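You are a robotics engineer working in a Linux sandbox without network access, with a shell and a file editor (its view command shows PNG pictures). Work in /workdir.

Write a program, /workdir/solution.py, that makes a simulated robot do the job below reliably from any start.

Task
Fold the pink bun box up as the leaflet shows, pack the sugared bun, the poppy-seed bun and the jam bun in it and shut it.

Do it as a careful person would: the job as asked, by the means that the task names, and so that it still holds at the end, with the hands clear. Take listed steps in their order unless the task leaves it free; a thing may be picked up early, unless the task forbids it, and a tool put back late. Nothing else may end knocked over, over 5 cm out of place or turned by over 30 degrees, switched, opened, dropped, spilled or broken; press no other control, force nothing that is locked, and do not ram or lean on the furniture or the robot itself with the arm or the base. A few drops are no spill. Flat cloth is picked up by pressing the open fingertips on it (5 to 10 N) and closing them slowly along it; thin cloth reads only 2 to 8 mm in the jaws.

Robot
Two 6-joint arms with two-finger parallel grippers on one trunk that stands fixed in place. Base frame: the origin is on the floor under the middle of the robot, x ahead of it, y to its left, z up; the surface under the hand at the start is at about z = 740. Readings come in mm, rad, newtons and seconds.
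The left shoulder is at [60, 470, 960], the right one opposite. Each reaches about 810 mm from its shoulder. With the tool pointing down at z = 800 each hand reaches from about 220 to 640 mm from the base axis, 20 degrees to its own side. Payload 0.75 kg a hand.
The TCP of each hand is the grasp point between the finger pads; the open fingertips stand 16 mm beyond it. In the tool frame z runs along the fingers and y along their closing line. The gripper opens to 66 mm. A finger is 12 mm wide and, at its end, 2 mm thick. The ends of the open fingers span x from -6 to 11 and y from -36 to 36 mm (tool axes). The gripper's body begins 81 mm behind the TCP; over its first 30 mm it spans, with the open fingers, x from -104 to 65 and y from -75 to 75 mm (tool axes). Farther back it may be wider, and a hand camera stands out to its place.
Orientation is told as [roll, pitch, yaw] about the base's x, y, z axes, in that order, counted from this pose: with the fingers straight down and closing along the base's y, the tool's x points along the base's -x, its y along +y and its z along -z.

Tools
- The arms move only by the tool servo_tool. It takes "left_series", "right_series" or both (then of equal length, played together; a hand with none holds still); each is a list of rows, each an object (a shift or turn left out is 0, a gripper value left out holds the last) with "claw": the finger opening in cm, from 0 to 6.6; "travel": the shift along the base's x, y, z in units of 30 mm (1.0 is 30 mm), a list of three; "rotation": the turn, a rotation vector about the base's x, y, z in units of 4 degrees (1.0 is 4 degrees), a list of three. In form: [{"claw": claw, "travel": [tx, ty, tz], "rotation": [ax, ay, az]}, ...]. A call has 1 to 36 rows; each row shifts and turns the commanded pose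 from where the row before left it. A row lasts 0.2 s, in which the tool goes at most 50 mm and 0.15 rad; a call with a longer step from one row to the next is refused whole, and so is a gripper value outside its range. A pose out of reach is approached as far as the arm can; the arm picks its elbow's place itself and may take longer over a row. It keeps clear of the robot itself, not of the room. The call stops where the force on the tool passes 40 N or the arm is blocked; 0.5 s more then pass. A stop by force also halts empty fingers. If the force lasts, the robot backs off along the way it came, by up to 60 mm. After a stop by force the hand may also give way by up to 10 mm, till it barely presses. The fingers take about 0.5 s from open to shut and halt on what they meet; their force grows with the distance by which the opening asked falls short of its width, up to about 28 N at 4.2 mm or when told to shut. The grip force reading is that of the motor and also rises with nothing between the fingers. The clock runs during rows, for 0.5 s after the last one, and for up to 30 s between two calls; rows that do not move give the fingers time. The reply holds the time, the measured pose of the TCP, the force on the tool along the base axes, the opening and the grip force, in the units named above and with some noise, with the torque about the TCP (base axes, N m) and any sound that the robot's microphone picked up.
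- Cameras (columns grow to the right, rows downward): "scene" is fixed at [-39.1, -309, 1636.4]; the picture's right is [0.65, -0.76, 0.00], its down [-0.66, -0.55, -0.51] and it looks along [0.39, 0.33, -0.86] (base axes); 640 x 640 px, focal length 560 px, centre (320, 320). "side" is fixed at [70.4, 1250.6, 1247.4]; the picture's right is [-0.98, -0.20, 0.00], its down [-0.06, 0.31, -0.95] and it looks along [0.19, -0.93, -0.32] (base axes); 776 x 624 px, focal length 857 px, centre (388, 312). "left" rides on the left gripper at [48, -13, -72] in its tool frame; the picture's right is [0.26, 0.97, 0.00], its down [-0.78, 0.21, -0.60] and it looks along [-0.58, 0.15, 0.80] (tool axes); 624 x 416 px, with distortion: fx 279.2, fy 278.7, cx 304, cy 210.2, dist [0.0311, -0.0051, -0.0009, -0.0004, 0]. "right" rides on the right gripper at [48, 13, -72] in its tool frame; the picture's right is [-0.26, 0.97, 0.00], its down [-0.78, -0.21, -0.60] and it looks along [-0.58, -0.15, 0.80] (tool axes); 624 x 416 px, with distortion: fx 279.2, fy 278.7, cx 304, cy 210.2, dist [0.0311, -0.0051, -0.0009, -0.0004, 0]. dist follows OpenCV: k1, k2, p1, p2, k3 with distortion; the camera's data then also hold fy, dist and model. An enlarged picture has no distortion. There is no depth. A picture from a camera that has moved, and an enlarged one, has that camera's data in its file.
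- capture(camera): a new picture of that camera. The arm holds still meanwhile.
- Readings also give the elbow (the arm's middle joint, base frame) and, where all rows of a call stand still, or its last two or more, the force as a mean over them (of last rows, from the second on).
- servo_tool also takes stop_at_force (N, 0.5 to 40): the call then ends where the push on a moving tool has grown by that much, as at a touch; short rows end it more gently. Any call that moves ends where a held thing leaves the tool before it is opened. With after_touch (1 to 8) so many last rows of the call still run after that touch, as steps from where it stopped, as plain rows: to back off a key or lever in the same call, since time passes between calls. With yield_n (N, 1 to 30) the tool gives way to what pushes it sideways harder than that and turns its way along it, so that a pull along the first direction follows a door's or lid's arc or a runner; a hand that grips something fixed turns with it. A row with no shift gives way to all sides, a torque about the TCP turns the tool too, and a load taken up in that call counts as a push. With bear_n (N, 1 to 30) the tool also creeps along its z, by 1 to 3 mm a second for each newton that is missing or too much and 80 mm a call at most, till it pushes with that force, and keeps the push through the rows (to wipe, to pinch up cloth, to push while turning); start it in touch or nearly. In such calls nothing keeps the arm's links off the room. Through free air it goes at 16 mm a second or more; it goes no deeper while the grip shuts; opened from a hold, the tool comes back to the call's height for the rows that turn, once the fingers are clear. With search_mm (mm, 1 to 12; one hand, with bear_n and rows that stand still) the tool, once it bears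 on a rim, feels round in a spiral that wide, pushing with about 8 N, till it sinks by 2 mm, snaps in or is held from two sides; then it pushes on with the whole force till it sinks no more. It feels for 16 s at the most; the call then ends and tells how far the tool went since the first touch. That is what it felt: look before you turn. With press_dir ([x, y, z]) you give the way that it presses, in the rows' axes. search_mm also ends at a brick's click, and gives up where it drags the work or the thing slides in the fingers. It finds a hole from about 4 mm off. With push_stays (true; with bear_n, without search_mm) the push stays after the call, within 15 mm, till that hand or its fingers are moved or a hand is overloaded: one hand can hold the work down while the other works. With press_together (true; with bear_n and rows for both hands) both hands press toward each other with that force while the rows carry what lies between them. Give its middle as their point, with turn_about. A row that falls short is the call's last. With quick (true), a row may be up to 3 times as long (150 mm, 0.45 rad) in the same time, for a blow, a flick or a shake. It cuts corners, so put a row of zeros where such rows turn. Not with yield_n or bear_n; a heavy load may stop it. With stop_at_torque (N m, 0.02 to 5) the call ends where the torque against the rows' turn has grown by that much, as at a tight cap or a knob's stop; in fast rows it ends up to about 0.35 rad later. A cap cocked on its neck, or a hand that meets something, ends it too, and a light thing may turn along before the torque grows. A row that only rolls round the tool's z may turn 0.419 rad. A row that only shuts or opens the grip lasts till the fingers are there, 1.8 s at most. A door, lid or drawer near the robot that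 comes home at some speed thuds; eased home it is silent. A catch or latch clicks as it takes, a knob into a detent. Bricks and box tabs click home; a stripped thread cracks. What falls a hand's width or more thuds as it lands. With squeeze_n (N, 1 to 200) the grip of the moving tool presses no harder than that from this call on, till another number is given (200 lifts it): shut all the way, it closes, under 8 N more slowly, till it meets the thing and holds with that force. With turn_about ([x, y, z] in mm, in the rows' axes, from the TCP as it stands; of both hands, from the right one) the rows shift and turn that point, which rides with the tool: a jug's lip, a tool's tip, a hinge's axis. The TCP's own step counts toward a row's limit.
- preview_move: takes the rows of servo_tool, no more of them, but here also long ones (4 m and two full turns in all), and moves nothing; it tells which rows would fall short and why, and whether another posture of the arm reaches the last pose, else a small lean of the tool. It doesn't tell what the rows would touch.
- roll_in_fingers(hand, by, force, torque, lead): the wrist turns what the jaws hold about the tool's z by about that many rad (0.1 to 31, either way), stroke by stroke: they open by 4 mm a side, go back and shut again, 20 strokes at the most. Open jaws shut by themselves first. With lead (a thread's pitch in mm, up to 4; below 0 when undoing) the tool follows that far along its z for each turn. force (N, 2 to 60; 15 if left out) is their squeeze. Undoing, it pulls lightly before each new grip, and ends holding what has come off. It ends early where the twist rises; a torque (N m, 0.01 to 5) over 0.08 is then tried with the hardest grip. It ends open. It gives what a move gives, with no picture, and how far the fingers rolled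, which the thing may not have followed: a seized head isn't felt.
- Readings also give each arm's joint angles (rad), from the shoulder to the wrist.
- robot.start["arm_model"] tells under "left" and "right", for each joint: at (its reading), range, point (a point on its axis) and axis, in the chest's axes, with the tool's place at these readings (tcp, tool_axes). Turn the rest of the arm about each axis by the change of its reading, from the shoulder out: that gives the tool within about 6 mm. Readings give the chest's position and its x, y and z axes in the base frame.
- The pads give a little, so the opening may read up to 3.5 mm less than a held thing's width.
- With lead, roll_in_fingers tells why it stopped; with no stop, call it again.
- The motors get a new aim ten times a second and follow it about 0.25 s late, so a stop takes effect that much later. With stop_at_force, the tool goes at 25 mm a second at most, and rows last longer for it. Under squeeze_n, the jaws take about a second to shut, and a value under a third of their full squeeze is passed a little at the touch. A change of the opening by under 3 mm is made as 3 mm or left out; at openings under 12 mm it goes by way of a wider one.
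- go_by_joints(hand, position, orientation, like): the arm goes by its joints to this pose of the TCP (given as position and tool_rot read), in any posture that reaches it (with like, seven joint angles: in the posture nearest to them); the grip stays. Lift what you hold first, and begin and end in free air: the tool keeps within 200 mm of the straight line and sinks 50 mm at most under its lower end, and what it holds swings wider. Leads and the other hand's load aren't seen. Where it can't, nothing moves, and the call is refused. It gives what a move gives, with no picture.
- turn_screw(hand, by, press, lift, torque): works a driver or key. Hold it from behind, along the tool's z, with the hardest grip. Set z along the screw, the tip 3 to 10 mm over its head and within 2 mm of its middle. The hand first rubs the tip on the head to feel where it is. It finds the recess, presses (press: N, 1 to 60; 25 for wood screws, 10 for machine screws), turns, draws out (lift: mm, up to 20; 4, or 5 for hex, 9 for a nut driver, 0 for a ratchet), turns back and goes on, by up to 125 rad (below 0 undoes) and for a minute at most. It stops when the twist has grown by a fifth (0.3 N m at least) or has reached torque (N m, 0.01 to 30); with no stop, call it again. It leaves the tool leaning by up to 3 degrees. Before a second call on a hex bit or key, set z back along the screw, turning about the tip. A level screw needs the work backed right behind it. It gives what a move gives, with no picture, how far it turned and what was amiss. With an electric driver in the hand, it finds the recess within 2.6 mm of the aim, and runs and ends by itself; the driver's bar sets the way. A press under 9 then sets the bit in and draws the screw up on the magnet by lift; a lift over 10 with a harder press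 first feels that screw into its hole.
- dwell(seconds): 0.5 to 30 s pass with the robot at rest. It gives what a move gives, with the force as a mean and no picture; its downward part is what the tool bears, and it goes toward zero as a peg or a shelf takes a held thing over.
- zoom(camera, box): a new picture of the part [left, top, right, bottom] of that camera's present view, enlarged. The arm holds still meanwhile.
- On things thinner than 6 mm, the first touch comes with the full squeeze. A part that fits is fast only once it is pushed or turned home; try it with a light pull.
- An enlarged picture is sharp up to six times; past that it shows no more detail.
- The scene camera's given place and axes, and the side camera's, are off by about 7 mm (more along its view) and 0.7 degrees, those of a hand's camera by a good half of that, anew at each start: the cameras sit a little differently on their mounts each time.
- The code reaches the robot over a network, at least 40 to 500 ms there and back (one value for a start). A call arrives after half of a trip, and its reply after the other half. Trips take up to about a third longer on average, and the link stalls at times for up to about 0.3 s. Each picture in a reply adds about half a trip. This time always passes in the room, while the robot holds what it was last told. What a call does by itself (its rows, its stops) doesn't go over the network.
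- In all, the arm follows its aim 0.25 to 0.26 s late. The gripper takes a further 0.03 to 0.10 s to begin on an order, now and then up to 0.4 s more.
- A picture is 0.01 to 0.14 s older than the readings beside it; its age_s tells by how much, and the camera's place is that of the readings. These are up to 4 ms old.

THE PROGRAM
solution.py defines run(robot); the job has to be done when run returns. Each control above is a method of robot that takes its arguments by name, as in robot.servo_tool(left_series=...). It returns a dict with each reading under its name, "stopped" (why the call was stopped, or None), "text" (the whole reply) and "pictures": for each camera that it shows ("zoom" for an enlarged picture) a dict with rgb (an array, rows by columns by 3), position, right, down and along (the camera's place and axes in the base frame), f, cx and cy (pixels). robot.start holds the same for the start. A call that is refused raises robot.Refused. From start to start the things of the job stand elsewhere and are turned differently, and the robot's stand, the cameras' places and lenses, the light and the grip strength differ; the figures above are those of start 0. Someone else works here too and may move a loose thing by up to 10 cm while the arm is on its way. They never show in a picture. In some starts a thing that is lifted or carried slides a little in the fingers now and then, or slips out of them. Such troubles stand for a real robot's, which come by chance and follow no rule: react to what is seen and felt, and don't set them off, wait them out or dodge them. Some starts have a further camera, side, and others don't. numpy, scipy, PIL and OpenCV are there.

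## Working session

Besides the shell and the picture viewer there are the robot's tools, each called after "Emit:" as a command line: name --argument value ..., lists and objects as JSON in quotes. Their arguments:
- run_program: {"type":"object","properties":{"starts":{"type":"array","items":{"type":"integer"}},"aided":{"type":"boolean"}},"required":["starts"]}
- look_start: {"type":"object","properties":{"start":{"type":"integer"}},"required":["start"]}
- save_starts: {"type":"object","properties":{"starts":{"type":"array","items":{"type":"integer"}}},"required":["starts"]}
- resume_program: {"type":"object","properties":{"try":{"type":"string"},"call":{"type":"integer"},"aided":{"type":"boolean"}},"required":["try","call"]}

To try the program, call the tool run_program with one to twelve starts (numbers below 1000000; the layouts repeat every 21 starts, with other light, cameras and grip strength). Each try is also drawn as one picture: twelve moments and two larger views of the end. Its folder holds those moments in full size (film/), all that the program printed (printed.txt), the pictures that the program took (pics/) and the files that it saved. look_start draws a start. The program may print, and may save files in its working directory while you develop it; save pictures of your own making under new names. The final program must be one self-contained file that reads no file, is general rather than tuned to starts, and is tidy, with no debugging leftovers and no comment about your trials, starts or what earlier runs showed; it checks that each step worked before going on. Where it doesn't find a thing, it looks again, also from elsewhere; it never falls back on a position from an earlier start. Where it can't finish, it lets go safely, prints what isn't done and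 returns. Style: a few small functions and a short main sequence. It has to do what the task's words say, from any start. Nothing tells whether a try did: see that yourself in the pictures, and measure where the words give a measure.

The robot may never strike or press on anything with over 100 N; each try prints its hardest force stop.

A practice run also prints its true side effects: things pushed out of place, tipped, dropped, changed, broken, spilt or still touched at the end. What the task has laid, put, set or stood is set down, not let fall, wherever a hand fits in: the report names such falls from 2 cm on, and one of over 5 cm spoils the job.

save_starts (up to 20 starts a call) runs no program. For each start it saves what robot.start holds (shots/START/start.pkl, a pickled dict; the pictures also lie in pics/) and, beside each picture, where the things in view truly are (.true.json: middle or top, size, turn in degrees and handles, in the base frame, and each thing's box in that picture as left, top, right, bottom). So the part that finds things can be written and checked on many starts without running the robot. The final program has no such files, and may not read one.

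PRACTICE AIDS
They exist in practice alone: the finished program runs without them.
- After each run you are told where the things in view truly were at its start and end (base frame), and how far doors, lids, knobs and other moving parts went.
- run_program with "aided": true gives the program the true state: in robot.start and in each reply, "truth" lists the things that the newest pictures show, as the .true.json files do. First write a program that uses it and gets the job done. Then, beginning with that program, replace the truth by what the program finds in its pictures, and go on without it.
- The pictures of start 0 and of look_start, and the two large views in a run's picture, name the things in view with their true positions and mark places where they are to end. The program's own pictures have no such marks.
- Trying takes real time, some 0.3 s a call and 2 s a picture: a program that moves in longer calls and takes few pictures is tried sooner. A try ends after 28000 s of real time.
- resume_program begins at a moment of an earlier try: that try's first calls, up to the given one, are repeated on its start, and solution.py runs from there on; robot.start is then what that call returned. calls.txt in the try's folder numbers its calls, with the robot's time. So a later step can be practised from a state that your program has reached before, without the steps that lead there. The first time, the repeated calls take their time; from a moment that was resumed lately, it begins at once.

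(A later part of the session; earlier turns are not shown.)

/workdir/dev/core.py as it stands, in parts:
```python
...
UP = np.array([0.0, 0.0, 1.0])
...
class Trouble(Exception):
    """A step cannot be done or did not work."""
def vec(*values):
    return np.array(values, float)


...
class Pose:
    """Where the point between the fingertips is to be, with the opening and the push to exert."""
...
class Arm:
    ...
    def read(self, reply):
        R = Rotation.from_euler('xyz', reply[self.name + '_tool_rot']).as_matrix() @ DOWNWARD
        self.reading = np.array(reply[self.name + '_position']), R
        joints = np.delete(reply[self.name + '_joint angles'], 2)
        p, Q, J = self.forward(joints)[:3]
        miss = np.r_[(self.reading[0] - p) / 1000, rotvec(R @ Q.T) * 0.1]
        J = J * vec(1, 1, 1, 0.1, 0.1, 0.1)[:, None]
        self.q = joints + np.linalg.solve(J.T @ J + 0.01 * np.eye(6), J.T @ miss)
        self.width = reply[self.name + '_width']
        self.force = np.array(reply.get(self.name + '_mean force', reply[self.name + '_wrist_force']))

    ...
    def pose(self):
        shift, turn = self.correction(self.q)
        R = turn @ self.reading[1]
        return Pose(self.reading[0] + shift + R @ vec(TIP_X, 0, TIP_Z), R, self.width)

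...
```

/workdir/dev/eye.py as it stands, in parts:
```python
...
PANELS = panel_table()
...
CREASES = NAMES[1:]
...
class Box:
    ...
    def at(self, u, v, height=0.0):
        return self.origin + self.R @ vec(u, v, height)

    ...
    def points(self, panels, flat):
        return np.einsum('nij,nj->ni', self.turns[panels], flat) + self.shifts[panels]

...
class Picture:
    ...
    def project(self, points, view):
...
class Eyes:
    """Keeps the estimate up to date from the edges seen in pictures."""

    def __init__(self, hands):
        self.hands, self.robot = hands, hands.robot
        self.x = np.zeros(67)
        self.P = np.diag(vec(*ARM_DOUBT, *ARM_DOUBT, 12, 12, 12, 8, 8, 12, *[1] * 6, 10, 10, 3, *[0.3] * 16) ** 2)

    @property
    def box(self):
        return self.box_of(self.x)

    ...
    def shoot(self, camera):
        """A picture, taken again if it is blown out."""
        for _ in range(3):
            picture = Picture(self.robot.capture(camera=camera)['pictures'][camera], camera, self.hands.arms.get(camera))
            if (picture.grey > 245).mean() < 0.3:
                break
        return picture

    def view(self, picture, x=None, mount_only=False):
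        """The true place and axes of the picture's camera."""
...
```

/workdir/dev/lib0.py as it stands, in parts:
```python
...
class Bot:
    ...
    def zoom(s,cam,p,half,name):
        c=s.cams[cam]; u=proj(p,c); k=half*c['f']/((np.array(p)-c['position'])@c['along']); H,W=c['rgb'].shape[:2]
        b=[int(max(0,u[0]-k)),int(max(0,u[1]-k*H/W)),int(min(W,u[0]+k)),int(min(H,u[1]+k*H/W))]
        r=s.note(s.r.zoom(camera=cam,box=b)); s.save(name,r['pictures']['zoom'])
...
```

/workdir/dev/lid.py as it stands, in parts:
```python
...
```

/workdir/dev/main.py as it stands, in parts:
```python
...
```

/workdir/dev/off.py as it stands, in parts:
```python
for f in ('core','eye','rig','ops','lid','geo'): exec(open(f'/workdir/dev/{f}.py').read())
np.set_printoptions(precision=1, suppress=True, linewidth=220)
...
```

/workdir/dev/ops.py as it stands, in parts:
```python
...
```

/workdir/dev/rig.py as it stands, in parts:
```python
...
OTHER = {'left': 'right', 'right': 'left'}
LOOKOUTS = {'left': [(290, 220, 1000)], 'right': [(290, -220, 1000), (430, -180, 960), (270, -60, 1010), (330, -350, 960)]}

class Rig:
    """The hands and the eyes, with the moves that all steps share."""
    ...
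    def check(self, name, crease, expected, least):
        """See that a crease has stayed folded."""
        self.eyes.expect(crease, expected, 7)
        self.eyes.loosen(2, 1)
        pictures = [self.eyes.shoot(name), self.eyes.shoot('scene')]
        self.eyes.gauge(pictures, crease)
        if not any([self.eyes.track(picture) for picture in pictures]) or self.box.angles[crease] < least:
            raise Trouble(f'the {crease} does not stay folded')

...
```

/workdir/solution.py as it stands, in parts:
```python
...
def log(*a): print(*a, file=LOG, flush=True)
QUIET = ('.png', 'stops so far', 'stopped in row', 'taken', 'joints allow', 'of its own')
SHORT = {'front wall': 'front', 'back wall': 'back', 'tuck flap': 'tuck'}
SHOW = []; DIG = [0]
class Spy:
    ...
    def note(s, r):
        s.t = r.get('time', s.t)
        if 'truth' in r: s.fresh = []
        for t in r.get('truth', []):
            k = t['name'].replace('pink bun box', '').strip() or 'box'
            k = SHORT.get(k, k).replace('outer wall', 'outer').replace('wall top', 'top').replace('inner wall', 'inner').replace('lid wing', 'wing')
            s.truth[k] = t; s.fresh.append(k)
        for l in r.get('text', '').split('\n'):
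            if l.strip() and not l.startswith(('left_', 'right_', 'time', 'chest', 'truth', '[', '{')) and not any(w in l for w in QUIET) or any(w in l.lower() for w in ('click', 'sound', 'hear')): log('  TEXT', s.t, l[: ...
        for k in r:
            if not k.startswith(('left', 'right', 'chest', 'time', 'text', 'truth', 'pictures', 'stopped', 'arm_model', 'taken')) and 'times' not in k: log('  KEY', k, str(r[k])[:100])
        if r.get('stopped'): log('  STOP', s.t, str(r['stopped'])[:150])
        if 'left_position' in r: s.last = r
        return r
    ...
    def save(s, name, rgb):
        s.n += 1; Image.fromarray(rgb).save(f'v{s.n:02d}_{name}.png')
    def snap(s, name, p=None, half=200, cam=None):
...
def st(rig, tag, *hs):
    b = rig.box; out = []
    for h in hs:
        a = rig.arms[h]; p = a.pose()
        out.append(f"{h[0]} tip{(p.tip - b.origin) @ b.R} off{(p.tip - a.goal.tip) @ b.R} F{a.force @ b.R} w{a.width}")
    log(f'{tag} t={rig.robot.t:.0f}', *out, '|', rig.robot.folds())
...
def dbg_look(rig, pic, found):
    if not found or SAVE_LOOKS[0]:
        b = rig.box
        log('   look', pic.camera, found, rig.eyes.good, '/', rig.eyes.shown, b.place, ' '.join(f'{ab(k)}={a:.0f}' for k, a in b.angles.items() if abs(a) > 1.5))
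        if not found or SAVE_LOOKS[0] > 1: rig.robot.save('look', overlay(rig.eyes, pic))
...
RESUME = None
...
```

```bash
        rig.park(OTHER[name])
        look_around(rig, name)
    buns = np.array(list(find_buns(rig, BUN_PLACES).values()))
    ahead = np.clip(rig.box.place[0] - 60, 347, 375)
    rig.flat_place = roomiest([(ahead, y, 0) for y in range(185, 211, 5)], rig.box, buns)
    rig.packing_place = roomiest([(345, 50, 0), (340, 58, 0), (336, 66, 0)], rig.box.folded(dict.fromkeys(UPRIGHT, 90)), buns)


def look_around(rig, name):
    arm, seen = rig.arms[name], 0
    for x, y, height, swing, lean in ((-90, 0, 170, -25, 10), (-40, 90, 110, -60, 0), (-60, -60, 90, 3, 25),
                                      (-100, 20, 60, -25, 0), (60, 40, 130, -35, -15)):
        spot = vec(max(rig.box.place[0], 340) + x, rig.box.place[1] + y * arm.side, TABLE + height)
        out = unit((spot - arm.shoulder) * [1, 1, 0])
        views = [Pose(spot - out * back, about(np.cross(out, UP), lean + min(back / 4, 20)) @ about(UP, swing * arm.side) @ DOWNWARD, 66)
                 for back in range(0, 400, 20)]
        view = next((view for view in views if arm.reaches([arm.goal, arm.goal.toward(view, 0.5), view])), None)
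        if view:
            rig.move({name: view}, step=45, turn=8)
            seen += rig.look(name)
    if seen < 3:
        raise Trouble(f'the {name} hand does not see the blank')


UPRIGHT = ('front', 'back', 'right outer', 'right top', 'right inner', 'right front ear', 'right back ear')


def roomiest(places, box, buns):
    """The first place at which the box keeps well clear of the buns, or else the one with the most room."""
    def room(place):
        return min(85, np.linalg.norm(Box(place, box.angles).surface()[:, None, :2] - buns[:, :2], axis=2).min())

    return vec(*max(places, key=room))


def pressing(box, name, u, v, swing=0):
    """The pose in which a hand presses on the flat card, leaning to its own side."""
    inward = between(-SIDES[name] * box.v, box.u, swing)
    return Pose(box.at(u, v * SIDES[name], CARD + 2.7), aim(between(-UP, inward, 33), inward), 14)


def hold(rig, name, u):
    """Press the base on the table."""
    poses = [[pressing(rig.box, name, u, *spot)] for spot in ((76, 0), (86, 0), (92, 8), (94, 18))]
    pose, = poses[rig.first_in_reach(name, poses)]
    rig.travel(name, pose.moved(UP * 6))
    rig.move({name: pose.moved(push=-UP * 26)}, step=3)


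DRAG_SPOTS = [(30, 84, 0), (30, 84, -25), (30, 84, 25), (30, 135, 0), (20, 135, 25), (0, 200, 0), (0, 200, 25), (-30, 205, 35),
              (30, 0, 0), (30, 0, -25)]


def drag(rig, place, push=7):
    """Slide the blank to a place with a hand on either end."""
    start, spots = rig.box, {}
    for name in SIDES:
        paths = [[pressing(box, name, *spot) for box in (start, Box(place, start.angles))] for spot in DRAG_SPOTS]
        spots[name] = DRAG_SPOTS[rig.first_in_reach(name, paths)]
        rig.approach(name, pressing(start, name, *spots[name]).moved(UP * 20))

    def poses(where, height, force):
        return {name: pressing(Box(where, start.angles), name, *spot).moved(UP * height, push=-UP * force)
                for name, spot in spots.items()}

    def line():
        left, right = (arm.pose().tip for arm in rig.arms.values())
        return (left + right) / 2, np.degrees(np.arctan2(*(left - right)[1::-1]))

    start = rig.box
    rig.hands.settle(poses(start.place, 6, 0))
    rig.move(poses(start.place, 0, push), step=3)
    (middle, heading), reached, target = line(), start.place, place
    for _ in range(3):
        way = [poses(reached + (target - reached) * k / 6, 0, push) for k in range(1, 7)]
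        rig.move({name: [step[name] for step in way] for name in spots}, step=8, turn=2)
        now, turn = line()[0], line()[1] - heading
        reached = np.r_[(now + about(UP, turn) @ (start.origin - middle))[:2], start.place[2] + turn]
        rig.eyes.forget(PLACE, vec(8, 8, 4), reached)
        target = target + (place - reached) * 0.8
        if (np.abs(place - reached) < (5, 5, 2)).all() or not all(
                rig.arms[name].reaches([pose]) for name, pose in poses(target, 0, 0).items()):
            break
    rig.move(poses(reached, 8, 0))
    rig.move({name: pose.drawn_back(90) for name, pose in poses(reached, 8, 0).items()})
    for name in SIDES:
        rig.locate(name)


def wall_grip(box, claw):
    """The pose in which a hand has the locked right wall between its fingers."""
    return Pose(box.at(-12, -102.8, 42), aim(between(-UP, box.u, 15), -box.u), claw)


def take_wall(rig, name, push=0):
    rig.approach(name, wall_grip(rig.box, 50).drawn_back(50), 30)
    pose = wall_grip(rig.box, 40)
    rig.hands.settle({name: pose})
    rig.hands.grip(name, 0)
    rig.move({name: pose.moved(claw=0, push=-UP * push)})


def carry(rig, place):
    """Slide the box to a place by its right wall."""
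    name = list(SIDES)[not rig.arms['left'].reaches([wall_grip(box, 0).drawn_back(far) for far in (80, 0)
                                                     for box in (rig.box, Box(place, rig.box.angles))])]
    take_wall(rig, name)
    start = rig.box
    path = [wall_grip(Box(start.place + (place - start.place) * k / 4, start.angles), 0) for k in range(1, 5)]
    rig.hands.settle({name: path}, step=10, turn=3)
    rig.eyes.forget(PLACE, vec(4, 4, 3), place)
    rig.let_go(name, 40, 70)
    rig.locate(name)


def arrange(rig, slide, place, within):
    """Bring the box to a working place, unless it is near enough."""
    for _ in range(4):
        if (np.abs(rig.box.place - place) < within).all():
            return
        slide(rig, place)
        rig.park(*SIDES)
    raise Trouble('the box does not slide into place')
E
python3 - <<'E'
s=open('/workdir/dev/bun.py').read()
s+='''

def best_cell(fit):
    return BUN_GRID[np.unravel_index(fit.argmax(), fit.shape)] + UP * (TABLE + PLATTER + BUN_HEIGHT / 2)
'''
open('/workdir/dev/bun.py','w').write(s)
E
cat > dev/ops.py <<'E'


# ---------------------------------------------------------------- folding

# For each flap that lies on the table: where its edge is taken, which way the hand's bulk faces, how far it is rocked.
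EDGES = {'left inner': ((0, 231), vec(1, 0, 0), 35), 'left back ear': ((79, 151.8), vec(1, 0, 0), 38),
         'right back ear': ((79, -151.8), vec(1, 0, 0), 38), 'right inner': ((0, -231), vec(1, 0, 0), 35),
         'front': ((-114.7, 22), vec(0, 1, 0), 28)}


def pinch_path(box, crease, tilt):
    """One pad finds a flat flap's edge while the other fingertip presses on the card; then the hand rocks back."""
    edge, bulk, top = EDGES[crease]
    out, bulk = box.R @ PANELS[crease][2], box.R @ bulk

    def tilted(angle):
        return between(out, UP, angle) * 33, aim(between(-UP, out, angle), bulk)

    def finding(angle, gap, height=0, down=0, inward=0):
        half, R = tilted(angle)
        return Pose(box.at(*edge, height) + out * gap - half, R, 66, -UP * down - out * inward)

    def rocking(angle):
        half, R = tilted(angle)
        return Pose(box.at(*edge, CARD) - out * 67 + half, R, 52, -UP * 22)

    return ([finding(-4, 4, 12), finding(-4, 4, 5), finding(-4, 3, 0, 3), finding(-4, -1, 0, 3, 2),
             finding(tilt, -1, 0, 3, 1), finding(tilt, -1, 0, 22)],
            [rocking(angle) for angle in np.arange(tilt + 0.5, 3, 0.5)], [rocking(angle) for angle in np.linspace(6, top, 5)])


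def pinch_up(rig, crease):
    """Raise a flap's edge off the table, unless it stands off it already."""
    arm = rig.arms['left']
    for tilt in (-1.2, -0.6, -1.8, -1.2):
        if rig.box.angles[crease] > 4:
            return
        rig.approach('left', pinch_path(rig.box, crease, tilt)[0][0])
        find, lift, rock = pinch_path(rig.box, crease, tilt)
        rig.hands.settle({'left': find[1]})
        rig.move({'left': find[2:]}, step=2)
        rig.hands.grip('left', 52, 6)
        rig.move({'left': lift})
        held = arm.width > 56
        if held:
            rig.move({'left': rock}, turn=4, squeeze_n=12)
            rig.hands.wait(2)
        rig.hands.grip('left', 66)
        rig.move({'left': [arm.goal.moved(UP * 8 + rig.box.R @ PANELS[crease][2] * 8), find[0].moved(UP * 40)]})
        rig.eyes.expect(crease, held * (EDGES[crease][2] * 0.55 - 4), 6)
        rig.eyes.loosen(4, 2)
        rig.locate('left')
    if rig.box.angles[crease] <= 4:
        raise Trouble(f'the {crease} does not come up')


def sweep_path(box, crease, end, leans, pitch):
    """One pad takes a flap's raised edge along and lays the flap over."""
    (_, at, out, _), (edge, bulk, _) = PANELS[crease], EDGES[crease]
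    length, start = (vec(*edge, 0) - at) @ out, min(box.angles[crease], 45)
    hinge, out, bulk = box.at(*(edge - out[:2] * length), CARD / 2), box.R @ out, box.R @ bulk
    below = min((length * sind(start) - 0.5) / sind(84 - leans[0]), 0.3 * length)

    def pad(angle, gap=0, press=0, height=0):
        lean = np.interp(angle, (50, 178), leans)
        R = aim(between(between(-UP, -out, lean), bulk, pitch), bulk)
        outer, along = R[:, 1] * np.sign(R[:, 1] @ out), between(out, UP, angle)
        depth = np.interp(angle, (50 - leans[0], 80 - leans[0], 178), (below, 0.3 * length, 0.42 * length))
        point = hinge + along * length - between(out, UP, max(angle, 84 - lean)) * depth + out * gap
        point[2] = max(point[2], TABLE + 4.9 * abs(R[2, 0]) + 2.3 * abs(outer[2]) + CARD * 2 * angle / 180) + height
        claw = np.interp(angle, (90, 140), (66, 36))
        return Pose(point - outer * claw / 2, R, claw, -along * press)

    return [pad(start, 7, 0, 10), pad(start, 6)] + [pad(a, 0, np.interp(a, (40, 70), (3, 0))) for a in np.linspace(start, end, 14)]


SWEEP_LEANS = (((2, 2), 0), ((2, 30), 0), ((14, 30), 0), ((14, 30), 20), ((20, 45), 22), ((28, 48), 30))


def sweep_over(rig, name, crease, end, seconds, options):
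    """Fold a flap far over while the other hand holds the base, so that it springs back to upright."""
    pinch_up(rig, crease)
    rig.park(name)
    hold(rig, OTHER[name], 26)
    choice = options[rig.first_in_reach(name, [sweep_path(rig.box, crease, end, *option) for option in options])]
    path = sweep_path(rig.box, crease, end, *choice)
    rig.approach(name, path[0], then=path)
    path = sweep_path(rig.box, crease, end, *choice)
    rig.hands.settle({name: path[1]})
    rig.move({name: path[2:]}, step=8)
    rig.hands.wait(seconds)
    rig.move({name: [pose.moved(UP * 3) for pose in path[:6:-1]] + [path[6].moved(UP * 50)]}, step=15)
    rig.check(name, crease, 88, 68)


def straddle(leading, trailing, R):
    """The pose with one pad at a point, and the other so far from it along the closing line (a vector)."""
    return Pose(leading + trailing / 2, R, np.linalg.norm(trailing))


def roll_path(hinge, out, inward, fingers, bulk, radius):
    """One finger sweeps a standing flap round its crease while the other backs the panel that bears it."""
    R = aim(fingers, bulk)
    path = []
    for angle in (-55, -20, 10, 40, 70, 100, 125, 145, 160, 168):
        point = between(out, inward, angle) * np.interp(angle, (100, 160), (radius, 29))
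        behind = np.interp(angle, (100, 160, 176), (14, 4, 1))
        path.append(straddle(hinge + point, -inward * max(point @ inward + behind, 2), R))
    return path


def clamp_front(rig, name):
    """Take the standing front wall between the fingers and press it on the table."""
    def pose():
        box = rig.box
        inward, wall = -SIDES[name] * box.v, between(-box.u, UP, box.angles['front'])
        return Pose(box.on('front', -53.5 - 36, 58 * SIDES[name]), aim(between(-wall, inward, 33), inward), 30)

    rig.approach(name, pose().drawn_back(45))
    rig.hands.settle({name: pose()})
    rig.hands.grip(name, 0)
    rig.move({name: pose().moved(claw=0, push=-UP * 10)})


def ear_path(box, side, lean):
    out, front = box.v * SIDES[side], box.turns[NAMES.index('front')]
    return roll_path(box.on('front', -53.5 - 28, 103.5 * SIDES[side]), out, front[:, 2], between(front[:, 0], -out, lean), -out, 29)


def roll_ear(rig, side):
    lean = (28, 38)[rig.first_in_reach(side, [ear_path(rig.box, side, lean) for lean in (28, 38)])]
    rig.approach(side, ear_path(rig.box, side, lean)[0].drawn_back(45))
    path = ear_path(rig.box, side, lean)
    rig.hands.settle({side: path[0]})
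    rig.move({side: path[1:]}, step=10)
    rig.move({side: [path[-1].moved(rig.box.u * 20, 66), path[-1].moved(rig.box.u * 20 + UP * 60, 66)]})
    rig.check(side, f'{side} front ear', 92, 70)


def crank_pose(box, angle):
    """The jaws hold the left back ear and carry it round the back wall's crease, pressing the box on the table."""
    point = box.folded({'back': angle, 'left back ear': 90}).on('left back ear', 53.5 + 9, 103.5 + 40)
    R = aim(between(-UP, box.u, np.interp(angle, (0, 56, 75), (-32, 24, 26))), -box.u)
    down, back = np.interp(angle, (0, 8, 30, 60), (12, 22, 12, 9)), np.interp(angle, (0, 8, 30), (0, 4, 0))
    return Pose(point, R, 0, -UP * down - box.u * back)


def raise_back(rig):
    """Stand the back wall up and keep it so."""
    start = max(rig.box.angles['back'], 0)
    rig.approach('left', crank_pose(rig.box, start).moved(UP * 45, 50), 15)
    box, angle = rig.box, 89
    path = [crank_pose(box, a) for a in np.linspace(start, angle, 12)]
    rig.hands.settle({'left': [path[0].moved(UP * 30, 36), path[0].moved(claw=30)]})
    rig.hands.grip('left', 0)
    rig.move({'left': path}, step=4)
    rig.eyes.expect('left back ear', 90, 3)
    rig.check('scene', 'back', 88, 70)
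    for _ in range(3):
        short = 89.5 - rig.box.angles['back']
        if abs(short) < 1.2:
            return
        angle += short
        rig.move({'left': crank_pose(box, angle)})
        rig.eyes.expect('back', 89.5, 3)
        rig.look('scene')


# The outer fingertip (outward from the side wall's crease, height), the opening's pitch, and the push down.
INNER_SWEEP = [(138, 16, 0, 0), (137, 3, 0, 0), (125, 3, 0, 0), (121, 15, 0, 0), (114, 30, 3, 0), (99, 45, 6, 0), (83, 49, 8, 0),
               (68, 48, 12, 0), (51, 43, 16, 0), (39, 31, 18, 0), (33, 17, 18, 0), (31, 7, 18, 2)]


def inner_path(box, side):
    out = box.v * SIDES[side]
    return [Pose(box.at(6, 105.7 * SIDES[side], height) + out * far, aim(between(between(-UP, -out, 25), box.u, pitch), box.u),
                 0, -UP * down) for far, height, pitch, down in INNER_SWEEP]


def crease_inner(rig, side):
    """Lay the inner wall over, so that it stays standing."""
    path = inner_path(rig.box, side)
    rig.approach(side, path[0].moved(UP * 60, 66), 30, path)
    path = inner_path(rig.box, side)
    rig.hands.settle({side: [path[0].moved(UP * 30), path[1]]})
    rig.move({side: path[2:]}, step=8, turn=4)
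    rig.hands.wait(5)
    rig.move({side: [pose.moved() for pose in path[-2:5:-1]] + [path[6].moved(UP * 50, 66)]}, step=12)
    rig.eyes.expect(f'{side} top', 9, 2)
    rig.check(side, f'{side} inner', 92, 65)


def wall_pose(box, side, finger, u, far, height, lean, roll, yaw=0, down=0, inward=0):
    """The open hand comes from outside a side wall, with the corner of its upper (1) or lower (-1) finger at a point."""
    out = box.v * SIDES[side]
    ahead, along = between(-out, box.u, yaw), between(box.u, out, yaw)
    above = between(ahead, UP, lean)
    bulk = between(along, above, roll)
    corner = between(above, -along, roll) * 33 - bulk * 4.9 * min(roll / 20, 1)
    point = box.at(u, 105.7 * SIDES[side], height) + out * far
    return Pose(point - corner * finger, aim(between(-UP, ahead, lean), bulk), 66, -UP * down - out * inward)


def crease_outer(rig, side):
    """Wedge a fingertip under the outer wall's end and lift it once, so that it stays off the table."""
    def pose(angle, radius, press=0, down=0):
        far, height = radius * cosd(angle), 1.3 + radius * sind(angle)
        return wall_pose(rig.box, side, -1, 6, far, height, 38, 0, 0, down + press * sind(angle), press * cosd(angle))

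    rig.approach(side, pose(0, 78).moved(UP * 75), 10)
    rig.hands.settle({side: [pose(0, 78).moved(UP * 25), pose(0, 77).moved(UP * 3)]})
    for poses in ([pose(0, 76, 0, 4)], [pose(0, 67, 0, 3), pose(0, 66, 5, 3)], [pose(2, 66, 5), pose(6, 66, 5), pose(12, 66, 4)]):
        rig.move({side: poses}, step=2)
    rig.move({side: [pose(angle, 64, 3) for angle in range(22, 80, 11)]}, step=6)
    rig.hands.wait(1)
    rig.move({side: [pose(60, 66), pose(40, 72), pose(25, 85), pose(25, 85).moved(UP * 75)]}, step=12)
    rig.check(side, f'{side} outer', 30, 16)


# The outer wall's angle, the lower fingertip's distance from its crease, the hand's lean and roll.
WALL_RISE = [(18, 85, 54, 0), (18, 58, 54, 0), (30, 55, 57, 0), (40, 55, 57, 5), (50, 53, 57, 18), (60, 51, 60, 30),
             (70, 48, 64, 40), (80, 46, 67, 48), (90, 45, 70, 53)]


def rise_path(box, side):
    return [wall_pose(box, side, -1, 18, along * cosd(angle) + sind(angle), CARD / 2 + along * sind(angle) - cosd(angle), lean, roll)
            for angle, along, lean, roll in WALL_RISE]


# The upper fingertip's place (outward from the crease, height), the hand's yaw, its push down and inward.
TOP_TOUCH = [(-8, 68, -1, 0, 0), (-8, 65, 0, 6, 0)]
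TOP_BEND = [(-9, 65, 7, 12, 1), (-10, 64, 9, 17, 3), (-12, 63, 10, 20, 4), (-13, 62, 10, 24, 3), (-13, 61, 10, 28, 2)]
TOP_KEEP = [(-13, 63, 7, 14, 2), (-12, 64, 3, 9, 1)]
TOP_AFRESH = [(-11, 66, 2, 0, 0), (-11, 70, 2, 0, 0), (-11, 65, 2, 2, 0), (-11, 64, 2, 7, 1)]
TOP_LOCK = [(-11, 63, 4, 15, 3), (-12, 62, 7, 21, 3), (-12, 62, 9, 25, 2), (-13, 61, 10, 29, 1), (-13, 61, 10, 33, 1),
            (-13, 61, 10, 37, 1)]


def top_path(box, side, rows):
    """The upper finger's edge presses on the wall's top while the lower finger backs the wall."""
    return [wall_pose(box, side, 1, -38, far, height, 65, 60, *rest) for far, height, *rest in rows]


def home_path(box, side):
    """From inside the box, the shut fingers swing the inner wall down against the ears."""
    out = box.v * SIDES[side]
    R = aim(between(between(-UP, out, 40), box.u, 6), -box.u)
    return [Pose(box.at(3, 105.7 * SIDES[side], height) + out * far, R, 0, out * push) for far, height, push in
            ((-52, 90, 0), (-48, 64, 0), (-42, 42, 0), (-30, 26, 1), (-22, 20, 0), (-14, 14, 1), (-7, 12, 3), (-4, 12, 4))]


def raise_wall(rig, side):
    """Stand the outer wall up and bend its top over the ears."""
    path = rise_path(rig.box, side)
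    rig.approach(side, path[0].drawn_back(30).moved(UP * 30), 20, path + top_path(rig.box, side, TOP_BEND))
    path = rise_path(rig.box, side)
    rig.hands.settle({side: path[:2]}, step=10)
    rig.move({side: path[2:]}, step=6, turn=4)
    rig.move({side: top_path(rig.box, side, TOP_TOUCH + TOP_BEND)}, step=3, turn=4)
    rig.move({side: top_path(rig.box, side, TOP_KEEP)}, step=3)
    rig.eyes.expect(f'{side} outer', 88, 3)


def press_home(rig, side, path):
    """Press on the wall's top and on the inner wall until its tabs click into the base."""
    far, box = OTHER[side], rig.box
    rig.hands.clicked = False
    for _ in range(2):
        rig.move({side: top_path(box, side, TOP_AFRESH)}, step=3)
        rig.move({far: path[5:]}, step=3)
        for pose, pusher in zip(top_path(box, side, TOP_LOCK), (7, 7, 6, 5, 5, 5)):
            rig.move({side: pose, far: path[pusher]}, step=3, stop_at_force=40)
            rig.hands.wait(1.5)
            if rig.hands.clicked:
                return
        rig.move({far: path[4], side: top_path(box, side, TOP_KEEP[-1:])}, step=5)


def lock_wall(rig, side):
    far, inward = OTHER[side], -rig.box.v * SIDES[side]
    raise_wall(rig, side)
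    rig.let_go(far)
    path = home_path(rig.box, side)
    rig.travel(far, path[0], 40, path)
    rig.move({far: path[1:5]}, step=6)
    press_home(rig, side, path)
    pusher, presser = rig.arms[far].goal.moved(inward * 25 + UP * 10), rig.arms[side].goal
    rig.move({far: [pusher, pusher.drawn_back(90), pusher.drawn_back(95).moved(claw=34)]})
    rig.move({side: [presser.moved(), presser.moved(UP * 15), presser.moved(UP * 15).drawn_back(60)]}, step=8)
    if not rig.hands.clicked:
        raise Trouble(f'the {side} wall does not click home')
    for crease in ('top', 'inner', 'back ear', 'front ear'):
        rig.eyes.expect(f'{side} {crease}', 90, 1)
    rig.eyes.expect('back', 86, 2)
    rig.eyes.loosen(5, 3)
    rig.check(far, f'{side} outer', 90, 78)
    rig.eyes.expect(f'{side} outer', 90, 0.5)
E
cat > dev/lid.py <<'E'


# ---------------------------------------------------------------- packing

# Each bun's place in the box, with the hand's pitch and its lean away from the nearer side wall.
BUN_PLACES = {'sugared': (18, 56, 20, 11), 'poppy-seed': (18, -56, 20, -11), 'jam': (-5, 0, 15, 0)}
BUN_DEPTH = 6


def find_buns(rig, wanted):
    """Look over the table from one place after another until the wanted buns have been seen."""
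    found = {}
    for tip in LOOKOUTS['right']:
        rig.station('right', vec(*tip))
        for camera in ('right', 'scene'):
            picture = rig.eyes.shoot(camera)
            for kind, fit in spot_buns(picture, rig.eyes.view(picture), TABLE + PLATTER).items():
                if fit.max() > 0.4:
                    found.setdefault(kind, best_cell(fit))
            if all(kind in found for kind in wanted):
                return found
    raise Trouble('a bun is not to be seen')


def see_bun(rig, kind, centre):
    """Where the bun is, seen from close above, or None if it is not about there."""
    picture = rig.eyes.shoot('right')
    fit = spot_buns(picture, rig.eyes.view(picture), centre[2] - BUN_HEIGHT / 2)[kind]
    fit = fit * (np.linalg.norm(BUN_GRID[..., :2] - centre[:2], axis=2) < 30)
    return np.r_[best_cell(fit)[:2], centre[2]] if fit.max() > 0.15 else None


def bun_pose(centre, ahead, pitch, lean=0):
    R = aim(between(between(-UP, np.cross(UP, ahead), lean), ahead, pitch), -ahead)
    return Pose(centre + R[:, 2] * BUN_DEPTH, R, 66)


def bun_route(box, kind, grasp):
    """From a grasp, low over the table and round the lid's wing, to the bun's place in the box."""
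    u, v, pitch, lean = BUN_PLACES[kind]
    tilt = np.hypot(lean, pitch - np.degrees(np.arccos(-grasp.R[2, 2])))
    down = bun_pose(box.at(u, v, CARD + BUN_HEIGHT / 2 + 18 * sind(tilt)), box.u, pitch, lean)
    lifted = grasp.moved(UP * 12).drawn_back(28)
    aside = lifted.moved(-box.v * max(0, (lifted.tip - box.origin) @ box.v + 250))
    route = [grasp.moved(UP * 12), lifted, aside, Pose(box.at(-5, -250, 50), down.R), Pose(box.at(-15, -170, 88), down.R),
             Pose(box.at(u - 20, v, 88), down.R), down.drawn_back(50), down.drawn_back(14), down]
    return [pose.moved(claw=0) for pose in route]


def choose_grasp(rig, kind, buns):
    """The heading and pitch of the hand that keep it best clear of the box and the other buns."""
    rim = np.array([between(vec(24, 0, 0), vec(0, 24, 0), angle) + UP * 6 for angle in range(0, 360, 20)])
    things = np.vstack([rig.box.surface(), *(centre + rim for other, centre in buns.items() if other != kind)])

    def path(yaw, pitch):
        grasp = bun_pose(buns[kind], about(UP, yaw)[:, 0], pitch)
        return [grasp, *bun_route(rig.box, kind, grasp)]

    def merit(yaw, pitch):
        grasp, _, lifted, aside = path(yaw, pitch)[:4]
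        room = min(pose.clearance(things) for pose in (grasp, lifted, grasp.drawn_back(80), lifted.toward(aside, 0.3)))
        return min(room, 12) - abs(pitch - BUN_PLACES[kind][2]) / 4 - abs(yaw - 20) / 40

    options = sorted(product(range(-40, 141, 15), (5, 15, 20, 26, 32, 38)), key=lambda option: -merit(*option))
    yaw, pitch = options[rig.first_in_reach('right', (path(*option) for option in options))]
    return about(UP, yaw)[:, 0], pitch


def set_down(rig, pose):
    """Lower the bun until it stands, open the fingers a little and draw them out."""
    arm = rig.arms['right']
    rig.move({'right': pose}, step=2, stop_at_force=4)
    rig.hands.grip('right', min(arm.width + 10, 66))
    rig.move({'right': [arm.goal.drawn_back(25), arm.goal.drawn_back(70).moved(UP * 15)]}, step=10)


def deliver(rig, kind, grasp):
    """Carry the gripped bun into the box; if the box is not as it should be, take it back."""
    route = bun_route(rig.box, kind, grasp)
    rig.move({'right': route[:6]}, step=15, turn=5)
    try:
        rig.locate('right')
    except Trouble:
        rig.move({'right': route[4::-1]}, step=15, turn=5)
        set_down(rig, grasp.moved(claw=0))
        raise
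    route = bun_route(rig.box, kind, grasp)
    rig.hands.settle({'right': route[5:-1]}, step=10)
    set_down(rig, route[-1])


def pack_bun(rig, kind):
    arrange(rig, carry, rig.packing_place, (12, 12, 6))
    buns, arm = find_buns(rig, [kind]), rig.arms['right']
    if (np.abs((buns[kind] - rig.box.origin) @ rig.box.R)[:2] < (40, 90)).all():
        return
    hand = choose_grasp(rig, kind, buns)
    grasp = bun_pose(buns[kind], *hand)
    rig.travel('right', grasp.drawn_back(50).moved(UP * 10), 20, bun_route(rig.box, kind, grasp))
    centre = see_bun(rig, kind, buns[kind])
    if centre is None:
        raise Trouble(f'the {kind} bun was moved')
    grasp = bun_pose(centre, *hand)
    rig.hands.settle({'right': [grasp.drawn_back(35), grasp]}, step=10)
    rig.hands.grip('right', 0, 3.5)
    rig.hands.wait(1)
    if arm.width < 38:
        raise Trouble(f'the {kind} bun is not in the fingers')
    deliver(rig, kind, grasp)
    rig.move({'right': arm.goal.moved(claw=66)})
    packed = see_bun(rig, kind, rig.box.at(*BUN_PLACES[kind][:2], CARD + BUN_HEIGHT / 2))
    rig.move({'right': Pose(rig.box.at(-18, -190, 110), arm.goal.R)}, step=35)
    if packed is None:
        raise Trouble(f'the {kind} bun is not in the box')


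# ---------------------------------------------------------------- shutting

LID_BACK, LID_TILT = -6, 52
# The lid's and the tuck's angles while the tuck is led in behind the front wall.
TUCK_IN = [(LID_TILT, angle) for angle in (*range(0, 114, 14), 118)] + [(56, 118), (60, 118), (64, 116), (68, 112)]


def wing_path(box, side):
    out, lid = box.v * SIDES[side], box.turns[NAMES.index('lid')]
    hinge = box.on('lid', 115.4 + 70, 98 * SIDES[side])
    return roll_path(hinge, out, lid[:, 2], between(-lid[:, 0], -out, 80), lid[:, 0], 42)


def lid_clamp(box, side, angle, along=70, across=70, off=2):
    """The jaws have the lid between them, coming from one side."""
    box = box.folded({'lid': angle})
    return Pose(box.on('lid', 115.4 + along, across * SIDES[side], off), wing_path(box, side)[0].R, 0)


def roll_wing(rig, side):
    path = wing_path(rig.box, side)
    rig.approach(side, path[0].drawn_back(45), 20, path + [lid_clamp(rig.box, side, angle) for angle in (0, 30, 60)])
    path = wing_path(rig.box, side)
    rig.hands.settle({side: path[0]})
    rig.move({side: path[1:]}, step=10)


def take_right_wing(rig, lid, push):
    """Lay the right wing against the lid and keep both in the jaws."""
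    roll_wing(rig, 'right')
    rig.hands.grip('right', 0)
    rig.move({'right': lid_clamp(rig.box, 'right', lid).moved(push=-UP * push)})
    rig.eyes.expect('right wing', 172, 2)


def fold_wings(rig):
    """Each hand steadies the lid while the other folds a wing. The right hand keeps its hold."""
    def steady(angle):
        return lid_clamp(rig.box, 'left', angle, 92, 84, 0)

    rig.approach('left', steady(rig.box.angles['lid']).drawn_back(85).moved(claw=50), 20, wing_path(rig.box, 'left'))
    rig.hands.settle({'left': steady(rig.box.angles['lid']).moved(claw=40)})
    rig.hands.grip('left', 0)
    rig.move({'left': [steady(LID_BACK), steady(LID_BACK).moved(push=-UP * 6)]}, step=5)
    rig.eyes.expect('lid', LID_BACK, 3)
    take_right_wing(rig, LID_BACK, 6)
    rig.let_go('left', 40, 85)
    roll_wing(rig, 'left')
    rig.hands.wait(4)
    goal, box = rig.arms['left'].goal, rig.box
    rig.move({'left': [goal.moved(-box.u * 15, 50), *(goal.moved(box.v * far - box.u * 24, 66) for far in (20, 90))]}, step=10)
    rig.check('left', 'left wing', 96, 70)


def tuck_pose(box, lid, tuck, gap=0):
    """The shut fingers touch the tuck's outer face."""
    box, R = box.folded({'lid': lid, 'tuck': tuck}), aim(between(-UP, box.u, 11), -box.u)
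    normal = -box.turns[NAMES.index('tuck')][:, 2]
    return Pose(box.on('tuck', 220 + 38, -10, -CARD / 2 - gap - 4.9 * abs(normal @ R[:, 0])), R, 0, -normal * tuck / 50)


def lead_tuck_in(rig):
    """The right hand brings the lid down while the left bends the tuck in behind the front wall."""
    box = rig.box
    rig.move({'right': [lid_clamp(box, 'right', angle) for angle in np.linspace(box.angles['lid'], LID_TILT, 5)]}, step=8, turn=4)
    rig.eyes.expect('lid', LID_TILT - 1, 3)
    rig.eyes.expect('back', 91, 1)
    rig.eyes.loosen(6, 3)
    rig.approach('left', tuck_pose(box, LID_TILT, 0, 25).moved(UP * 20), 20, [tuck_pose(box, *row) for row in TUCK_IN])
    box = rig.box
    for lid, tuck in TUCK_IN:
        pose = tuck_pose(box, lid, tuck)
        rig.move({'left': pose, 'right': lid_clamp(box, 'right', lid).moved(push=-pose.push)}, step=8, turn=4)
    rig.move({'left': [pose.moved(-box.u * 15), pose.moved(UP * 60 - box.u * 25), lid_press(box, lid, 50)],
              'right': rig.arms['right'].goal.moved()}, step=12)
    rig.eyes.expect('lid', lid - 1, 3)
    rig.eyes.expect('tuck', 105, 5)
    rig.eyes.loosen(8, 4)
    rig.locate('left')


def lid_press(box, lid, gap=0, push=0):
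    box, R = box.folded({'lid': lid}), aim(between(-UP, box.u, 11), -box.u)
    return Pose(box.on('lid', 115.4 + 88, 0, -CARD / 2 - gap), R, 0, -UP * push)


def press_lid(rig):
    """The left hand takes the lid over from the right and presses it shut."""
    box = rig.box
    rig.move({'left': lid_press(box, box.angles['lid'], 1)}, step=8)
    rig.hands.grip('right', 12)
    rig.move({'right': rig.arms['right'].goal.drawn_back(90)}, step=8)
    for lid, push in ((72, 0), (78, 1), (84, 2), (89, 3), (90, 5), (90, 8)):
        rig.move({'left': lid_press(box, lid, 0, push)}, step=4)
    rig.hands.wait(10)
    rig.move({'left': [lid_press(box, 90, 5), lid_press(box, 90, 80), lid_press(box, 90, 90).moved(claw=66)]}, step=10)
    rig.hands.wait(5)
    for crease in ('tuck', 'left wing', 'right wing'):
        rig.eyes.expect(crease, 92, 1)
    rig.eyes.loosen(4, 2)
    rig.check('left', 'lid', 90, 84)


# ---------------------------------------------------------------- the job

def lift_edges(rig):
    arrange(rig, drag, rig.flat_place, (9, 9, 4))
    for crease in EDGES:
        pinch_up(rig, crease)


def fold_front(rig):
    arrange(rig, drag, rig.flat_place, (25, 20, 10))
    sweep_over(rig, 'left', 'front', 158, 8, SWEEP_LEANS)


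def fold_back_ear(rig, side):
    arrange(rig, drag, rig.flat_place, (25, 20, 10))
    sweep_over(rig, side, f'{side} back ear', 163, 1, SWEEP_LEANS[2:])


def steady_box(rig, side):
    """Put the box where the work on one of its sides can be done; the left side is worked with the right wall held."""
    if side == 'right':
        arrange(rig, drag, rig.flat_place, (30, 25, 12))
    else:
        arrange(rig, carry, rig.packing_place, (12, 12, 6))
        take_wall(rig, 'right', 18)


def fold_front_ear(rig, side):
    steady_box(rig, side)
    if side == 'right':
        clamp_front(rig, 'left')
    roll_ear(rig, side)


def crease_side(rig, side):
    steady_box(rig, side)
    if rig.box.angles[f'{side} inner'] <= 4:
        pinch_up(rig, f'{side} inner')
    if side == 'right':
        hold(rig, 'left', 8)
    if rig.box.angles[f'{side} inner'] < 65:
        crease_inner(rig, side)
    crease_outer(rig, side)


def close_side(rig, side):
    steady_box(rig, side)
    if side == 'right':
        raise_back(rig)
    lock_wall(rig, side)


def shut_lid(rig):
    arrange(rig, carry, rig.packing_place, (15, 15, 7))
    if rig.box.angles['left wing'] < 60:
        fold_wings(rig)
    else:
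        take_right_wing(rig, rig.box.angles['lid'], 0)
    lead_tuck_in(rig)
    press_lid(rig)


STEPS = [('find the blank and the buns', survey), ('lift the edges of the flaps', lift_edges), ('fold the front wall up', fold_front),
         *((f'fold the {side} back ear in', fold_back_ear, side) for side in SIDES),
         *((text.format(side), step, side) for side in ('right', 'left') for text, step in (
             ('fold the {} front ear in', fold_front_ear), ('crease the {} side', crease_side), ('lock the {} wall', close_side))),
         *((f'pack the {kind} bun', pack_bun, kind) for kind in BUN_PLACES), ('shut the lid', shut_lid)]
E
cat > dev/main.py <<'E'


def withdraw(rig):
    """Get both hands clear, whatever they were doing."""
    for name in (*SIDES, *SIDES):
        try:
            rig.park(name)
        except (Trouble, rig.robot.Refused):
            continue


def attempt(rig, step, arguments, tries=4):
    """Do a step; after trouble, withdraw, look at the box afresh and try again. Gives the last trouble, if any."""
    trouble = None
    for _ in range(tries):
        try:
            if trouble and step is not survey:
                rig.review()
            step(rig, *arguments)
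            rig.park(*SIDES)
            return None
        except (Trouble, rig.robot.Refused) as error:
            trouble = error
            withdraw(rig)
    return trouble


def run(robot):
    rig = Rig(robot)
    for index, (_, step, *arguments) in enumerate(STEPS):
        trouble = attempt(rig, step, arguments)
        if trouble:
            print(f'Stopped: {trouble}. Not done: ' + ', '.join(text for text, *_ in STEPS[index:]) + '.')
            return
    print('The box is folded, packed and shut.')
E
```

```text
(no output)
```

```bash
cd /workdir && python3 - <<'E'
s=open('dev/rig.py').read()
s=s.replace("[(290, -220, 1000), (430, -180, 960), (270, -60, 1010), (330, -350, 960)]","[(290, -220, 1000), (430, -220, 1000), (330, -350, 1000), (270, -60, 1020)]")
s=s.replace("pictures = [self.eyes.shoot(name), self.eyes.shoot('scene')]\n        self.eyes.gauge","pictures = [self.eyes.shoot(camera) for camera in dict.fromkeys((name, 'scene'))]\n        self.eyes.gauge")
open('dev/rig.py','w').write(s)
s=open('dev/lid.py').read()
s=s.replace('''    if rig.box.angles[f'{side} inner'] <= 4:
        pinch_up(rig, f'{side} inner')
''','''    pinch_up(rig, f'{side} inner')
''')
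open('dev/lid.py','w').write(s)
E
cat > dev/dbg.py <<'E'


# ---------------------------------------------------------------- dev only
import pickle, time, sys, base64, traceback
from PIL import Image
np.set_printoptions(precision=0, suppress=True, linewidth=220)
LOG = open('log.txt', 'w'); TRACE = open('trace.txt', 'w')
def trace(*a): print(*a, file=TRACE, flush=True)
def log(*a): print(*a, file=LOG, flush=True); trace(*a)
QUIET = ('.png', 'stops so far', 'stopped in row', 'taken', 'joints allow', 'of its own')
SHORT = {'front wall': 'front', 'back wall': 'back', 'tuck flap': 'tuck'}
def ab(k): return ''.join(w[0] for w in k.split()) if ' ' in k else k
class Spy:
    def __init__(s, robot):
        s._r = robot; s.start = robot.start; s.Refused = robot.Refused; s.truth = {}; s.n = 0; s.calls = 0; s.t = 0; s.fresh = []; s.note(robot.start)
    def note(s, r):
        s.t = r.get('time', s.t)
        if 'truth' in r: s.fresh = []
        for t in r.get('truth', []):
            k = t['name'].replace('pink bun box', '').strip() or 'box'
            k = SHORT.get(k, k).replace('outer wall', 'outer').replace('wall top', 'top').replace('inner wall', 'inner').replace('lid wing', 'wing')
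            s.truth[k] = t; s.fresh.append(k)
        for l in r.get('text', '').split('\n'):
            if l.strip() and not l.startswith(('left_', 'right_', 'time', 'chest', 'truth', '[', '{')) and not any(w in l for w in QUIET) or any(w in l.lower() for w in ('click', 'sound', 'hear')): log('  TEXT', s.t, l[:200])
        if r.get('stopped'): log('  STOP', s.t, str(r['stopped'])[:130])
        if 'left_position' in r: s.last = r
        return r
    def __getattr__(s, k):
        def f(**kw):
            s.calls += 1
            return s.note(getattr(s._r, k)(**kw))
        return f
    def folds(s):
        b = s.truth.get('box')
        if not b: return ''
        return f"{vec(*b['centre'])} {b['yaw'] + 90:.0f} t{b['tilt']:.0f} " + ' '.join(f"{ab(k)}{'' if k in s.fresh else '?'}={s.truth[k]['now']:.0f}" for k in CREASES if k in s.truth and abs(s.truth[k]['now']) > 1.5)
    def save(s, name, rgb):
        s.n += 1; Image.fromarray(rgb).save(f'v{s.n:02d}_{name}.png')
    def snap(s, name, p, half=200, cam='scene'):
        c = s.capture(camera=cam)['pictures'][cam]
        d = np.array(p) - c['position']; z = d @ c['along']; k = half * c['f'] / z; Hh, W = c['rgb'].shape[:2]
        u, v = c['cx'] + c['f'] * (d @ c['right']) / z, c['cy'] + c['f'] * (d @ c['down']) / z
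        b = [int(max(0, u - k)), int(max(0, v - k * .75)), int(min(W, u + k)), int(min(Hh, v + k * .75))]
        s.save(name, s.zoom(camera=cam, box=b)['pictures']['zoom']['rgb'])
def overlay(E, pic):
    im = pic.rgb.copy(); box = E.box; view = E.view(pic)
    for i, (_, _, _, o) in enumerate(PANELS.values()):
        P = box.points(np.full(len(o), i), np.c_[o, np.zeros(len(o))])
        if ((P - view[0]) @ view[1][:, 2]).min() > 20: cv2.polylines(im, [np.round(pic.project(P, view) * 8).astype(np.int32)], True, (0, 255, 255), 1, cv2.LINE_AA, 3)
    return im
def where():
    f = sys._getframe(2); out = []
    while f and f.f_code.co_name != 'attempt':
        if f.f_code.co_name not in ('g', '<listcomp>'): out.append(f.f_code.co_name)
        f = f.f_back
    return '<'.join(out[:3])
RIG = [None]
def errs(rig):
    T = rig.robot.truth; b = rig.box
    if 'box' not in T: return str(b.place) + ' ' + ' '.join(f'{ab(k)}={a:.0f}' for k, a in b.angles.items() if abs(a) > 3)
    return f"err{b.place - vec(*T['box']['centre'][:2], T['box']['yaw'] + 90)} " + ' '.join(f"{ab(k)}{a - T[k]['now']:+.0f}" for k, a in b.angles.items() if k in rig.robot.fresh and abs(a - T[k]['now']) > 3.5)
def st(tag, hs):
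    rig = RIG[0]; b = rig.box; out = []
    for h in hs:
        a = rig.arms[h]; p = a.pose()
        out.append(f"{h[0]} tip{(p.tip - b.origin) @ b.R} off{(p.tip - a.goal.tip) @ b.R} F{a.force @ b.R} w{a.width}")
    trace(f' {rig.robot.calls} {tag}', *out, '|', rig.robot.folds())
def wrap(cls, name, after):
    f = getattr(cls, name)
    def g(self, *a, **kw):
        r = f(self, *a, **kw); after(self, r, where(), *a); return r
    setattr(cls, name, g)
wrap(Hands, 'move', lambda s, r, w, paths: st(w, paths))
wrap(Hands, 'grip', lambda s, r, w, name, *a: st('grip<' + w, [name]))
def after_track(s, r, w, pic, *a):
    (trace if r else log)(f'   {s.robot.calls} look<{w}', pic.camera, r, s.good, '/', s.shown, errs(RIG[0]))
    if not r and s.robot.n < 12: s.robot.save(f'{s.robot.calls}{pic.camera}', overlay(s, pic))
wrap(Eyes, 'track', after_track)
wrap(Eyes, 'search', lambda s, r, w, *a: log('   search<' + w, s.box.place, errs(RIG[0])))
_init = Trouble.__init__
def t_init(self, *a):
    _init(self, *a); self.where = where()
Trouble.__init__ = t_init
_withdraw = withdraw
def withdraw(rig):
    e = sys.exc_info()[1]; log('  TROUBLE', rig.robot.calls, getattr(e, 'where', 'REFUSED'), str(e)[:150], '|', rig.robot.folds()); TROUBLES.append(e)
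    if len(TROUBLES) < 4: rig.robot.snap('trouble', rig.box.at(0, 0, 70), 260)
    if len(TROUBLES) > MAX_TROUBLES: raise SystemError('too many')
    _withdraw(rig)
_see = see_bun
def see_bun(rig, kind, centre):
    r = _see(rig, kind, centre); T = rig.robot.truth.get(kind + ' bun'); t = vec(*T['centre']) if T else 0
    log('   bun', kind, t, 'coarse', centre - t, 'fine', None if r is None else r - t, 'inbox', (t - rig.box.origin) @ rig.box.R); return r
TROUBLES = []; MAX_TROUBLES = 4; UNTIL = None; RESUME = None; AFTER = lambda rig: None
def checkpoint(rig, i):
    state = dict(i=i, calls=rig.robot.calls, eyes={k: v for k, v in vars(rig.eyes).items() if k not in ('hands', 'robot')}, truth=rig.robot.truth, last={k: v for k, v in rig.robot.last.items() if k != 'pictures'},
                 rig={k: v for k, v in vars(rig).items() if k not in ('hands', 'robot', 'arms', 'move', 'eyes')},
                 arms={n: {**vars(a), 'goal': vars(a.goal)} for n, a in rig.arms.items()})
    pickle.dump(state, open(f'ck_{i}.pkl', 'wb'))
def run(robot):
    robot = Spy(robot); first = 0
    if RESUME: state = pickle.loads(base64.b64decode(RESUME)); robot.start = state['last']
    rig = RIG[0] = Rig(robot)
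    if RESUME:
        first = state['i'] + 1
        vars(rig.eyes).update(state['eyes']); vars(rig).update(state['rig']); robot.calls = state['calls']; robot.truth = state['truth']
        for n, a in rig.arms.items(): vars(a).update(state['arms'][n]); a.goal = Pose(**a.goal)
    try:
        for i, (text, step, *args) in enumerate(STEPS):
            if i < first: continue
            trouble = attempt(rig, step, args)
            if trouble: log('FAILED', i, text); break
            log(f'OK {i} {step.__name__} c={robot.calls} t={robot.t:.0f}', robot.folds(), '|', errs(rig), *([rig.flat_place, rig.packing_place] if i == 0 else [])); checkpoint(rig, i)
            if i == UNTIL: break
        AFTER(rig)
    except Exception:
        log(traceback.format_exc()[-600:] if not isinstance(sys.exc_info()[1], SystemError) else 'GAVE UP')
E
cat > mk.sh <<'E'
#!/bin/bash
# mk.sh 'python lines' [run-folder step]
cat dev/core.py dev/eye.py dev/bun.py dev/rig.py dev/ops.py dev/lid.py dev/main.py > final.py
cat final.py dev/dbg.py > solution.py; echo -e "$1" >> solution.py
if [ -n "$2" ]; then python3 - "$2" "$3" <<'P'
import sys,base64,glob,pickle
d=glob.glob(f'runs/{sys.argv[1]}')[0];b=open(f'{d}/ck_{sys.argv[2]}.pkl','rb').read()
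open('solution.py','a').write(f"\nRESUME = {base64.b64encode(b)!r}\n")
print(d,'call',pickle.loads(b)['calls'])
P
fi
python3 -m py_compile solution.py
E
cat > lg.sh <<'E'
#!/bin/bash
# lg.sh [runnumber]: logs of all starts of a run; only the last OK line of each streak
r=${1:-$(ls runs | sort | tail -1 | cut -c1-3)}
for d in runs/${r}*; do echo "## $d"; sed -E 's/ +/ /g; s/\.([] ])/\1/g; s/\[ /[/g; s/-0([] ])/0\1/g' $d/log.txt | grep -v "${X:-zzzz}" | awk -v all=${A:-0} '/^OK/&&!all{l=$0;next}{if(l)print l;l="";print}END{if(l)print l}' | cut -c1-${W:-190}; done
E
cat > tr.sh <<'E'
#!/bin/bash
# tr.sh runfolder fromcall tocall
sed -E 's/ +/ /g; s/\.([] ])/\1/g; s/\[ /[/g; s/-0([] ])/0\1/g' runs/$1/trace.txt | awk -v a=$2 -v b=$3 '{if($1+0>0)c=$1+0} c>=a&&c<=b' | grep -v "${X:-<travel\|<park\|station}" | sed -E "s/ (${D:-zz})\??=-?[0-9]+//g" | cut -c1-${W:-220}
E
chmod +x *.sh; sed -i "s/'core','eye','rig','ops','lid','geo'/'core','eye','bun','rig','ops','lid','geo'/" dev/off.py
./mk.sh "UNTIL = 1\nAFTER = lambda rig: rig.robot.snap('towel', vec(350, 380, 760), 200)"; wc final.py
```

```text
 1573  9291 74453 final.py
```

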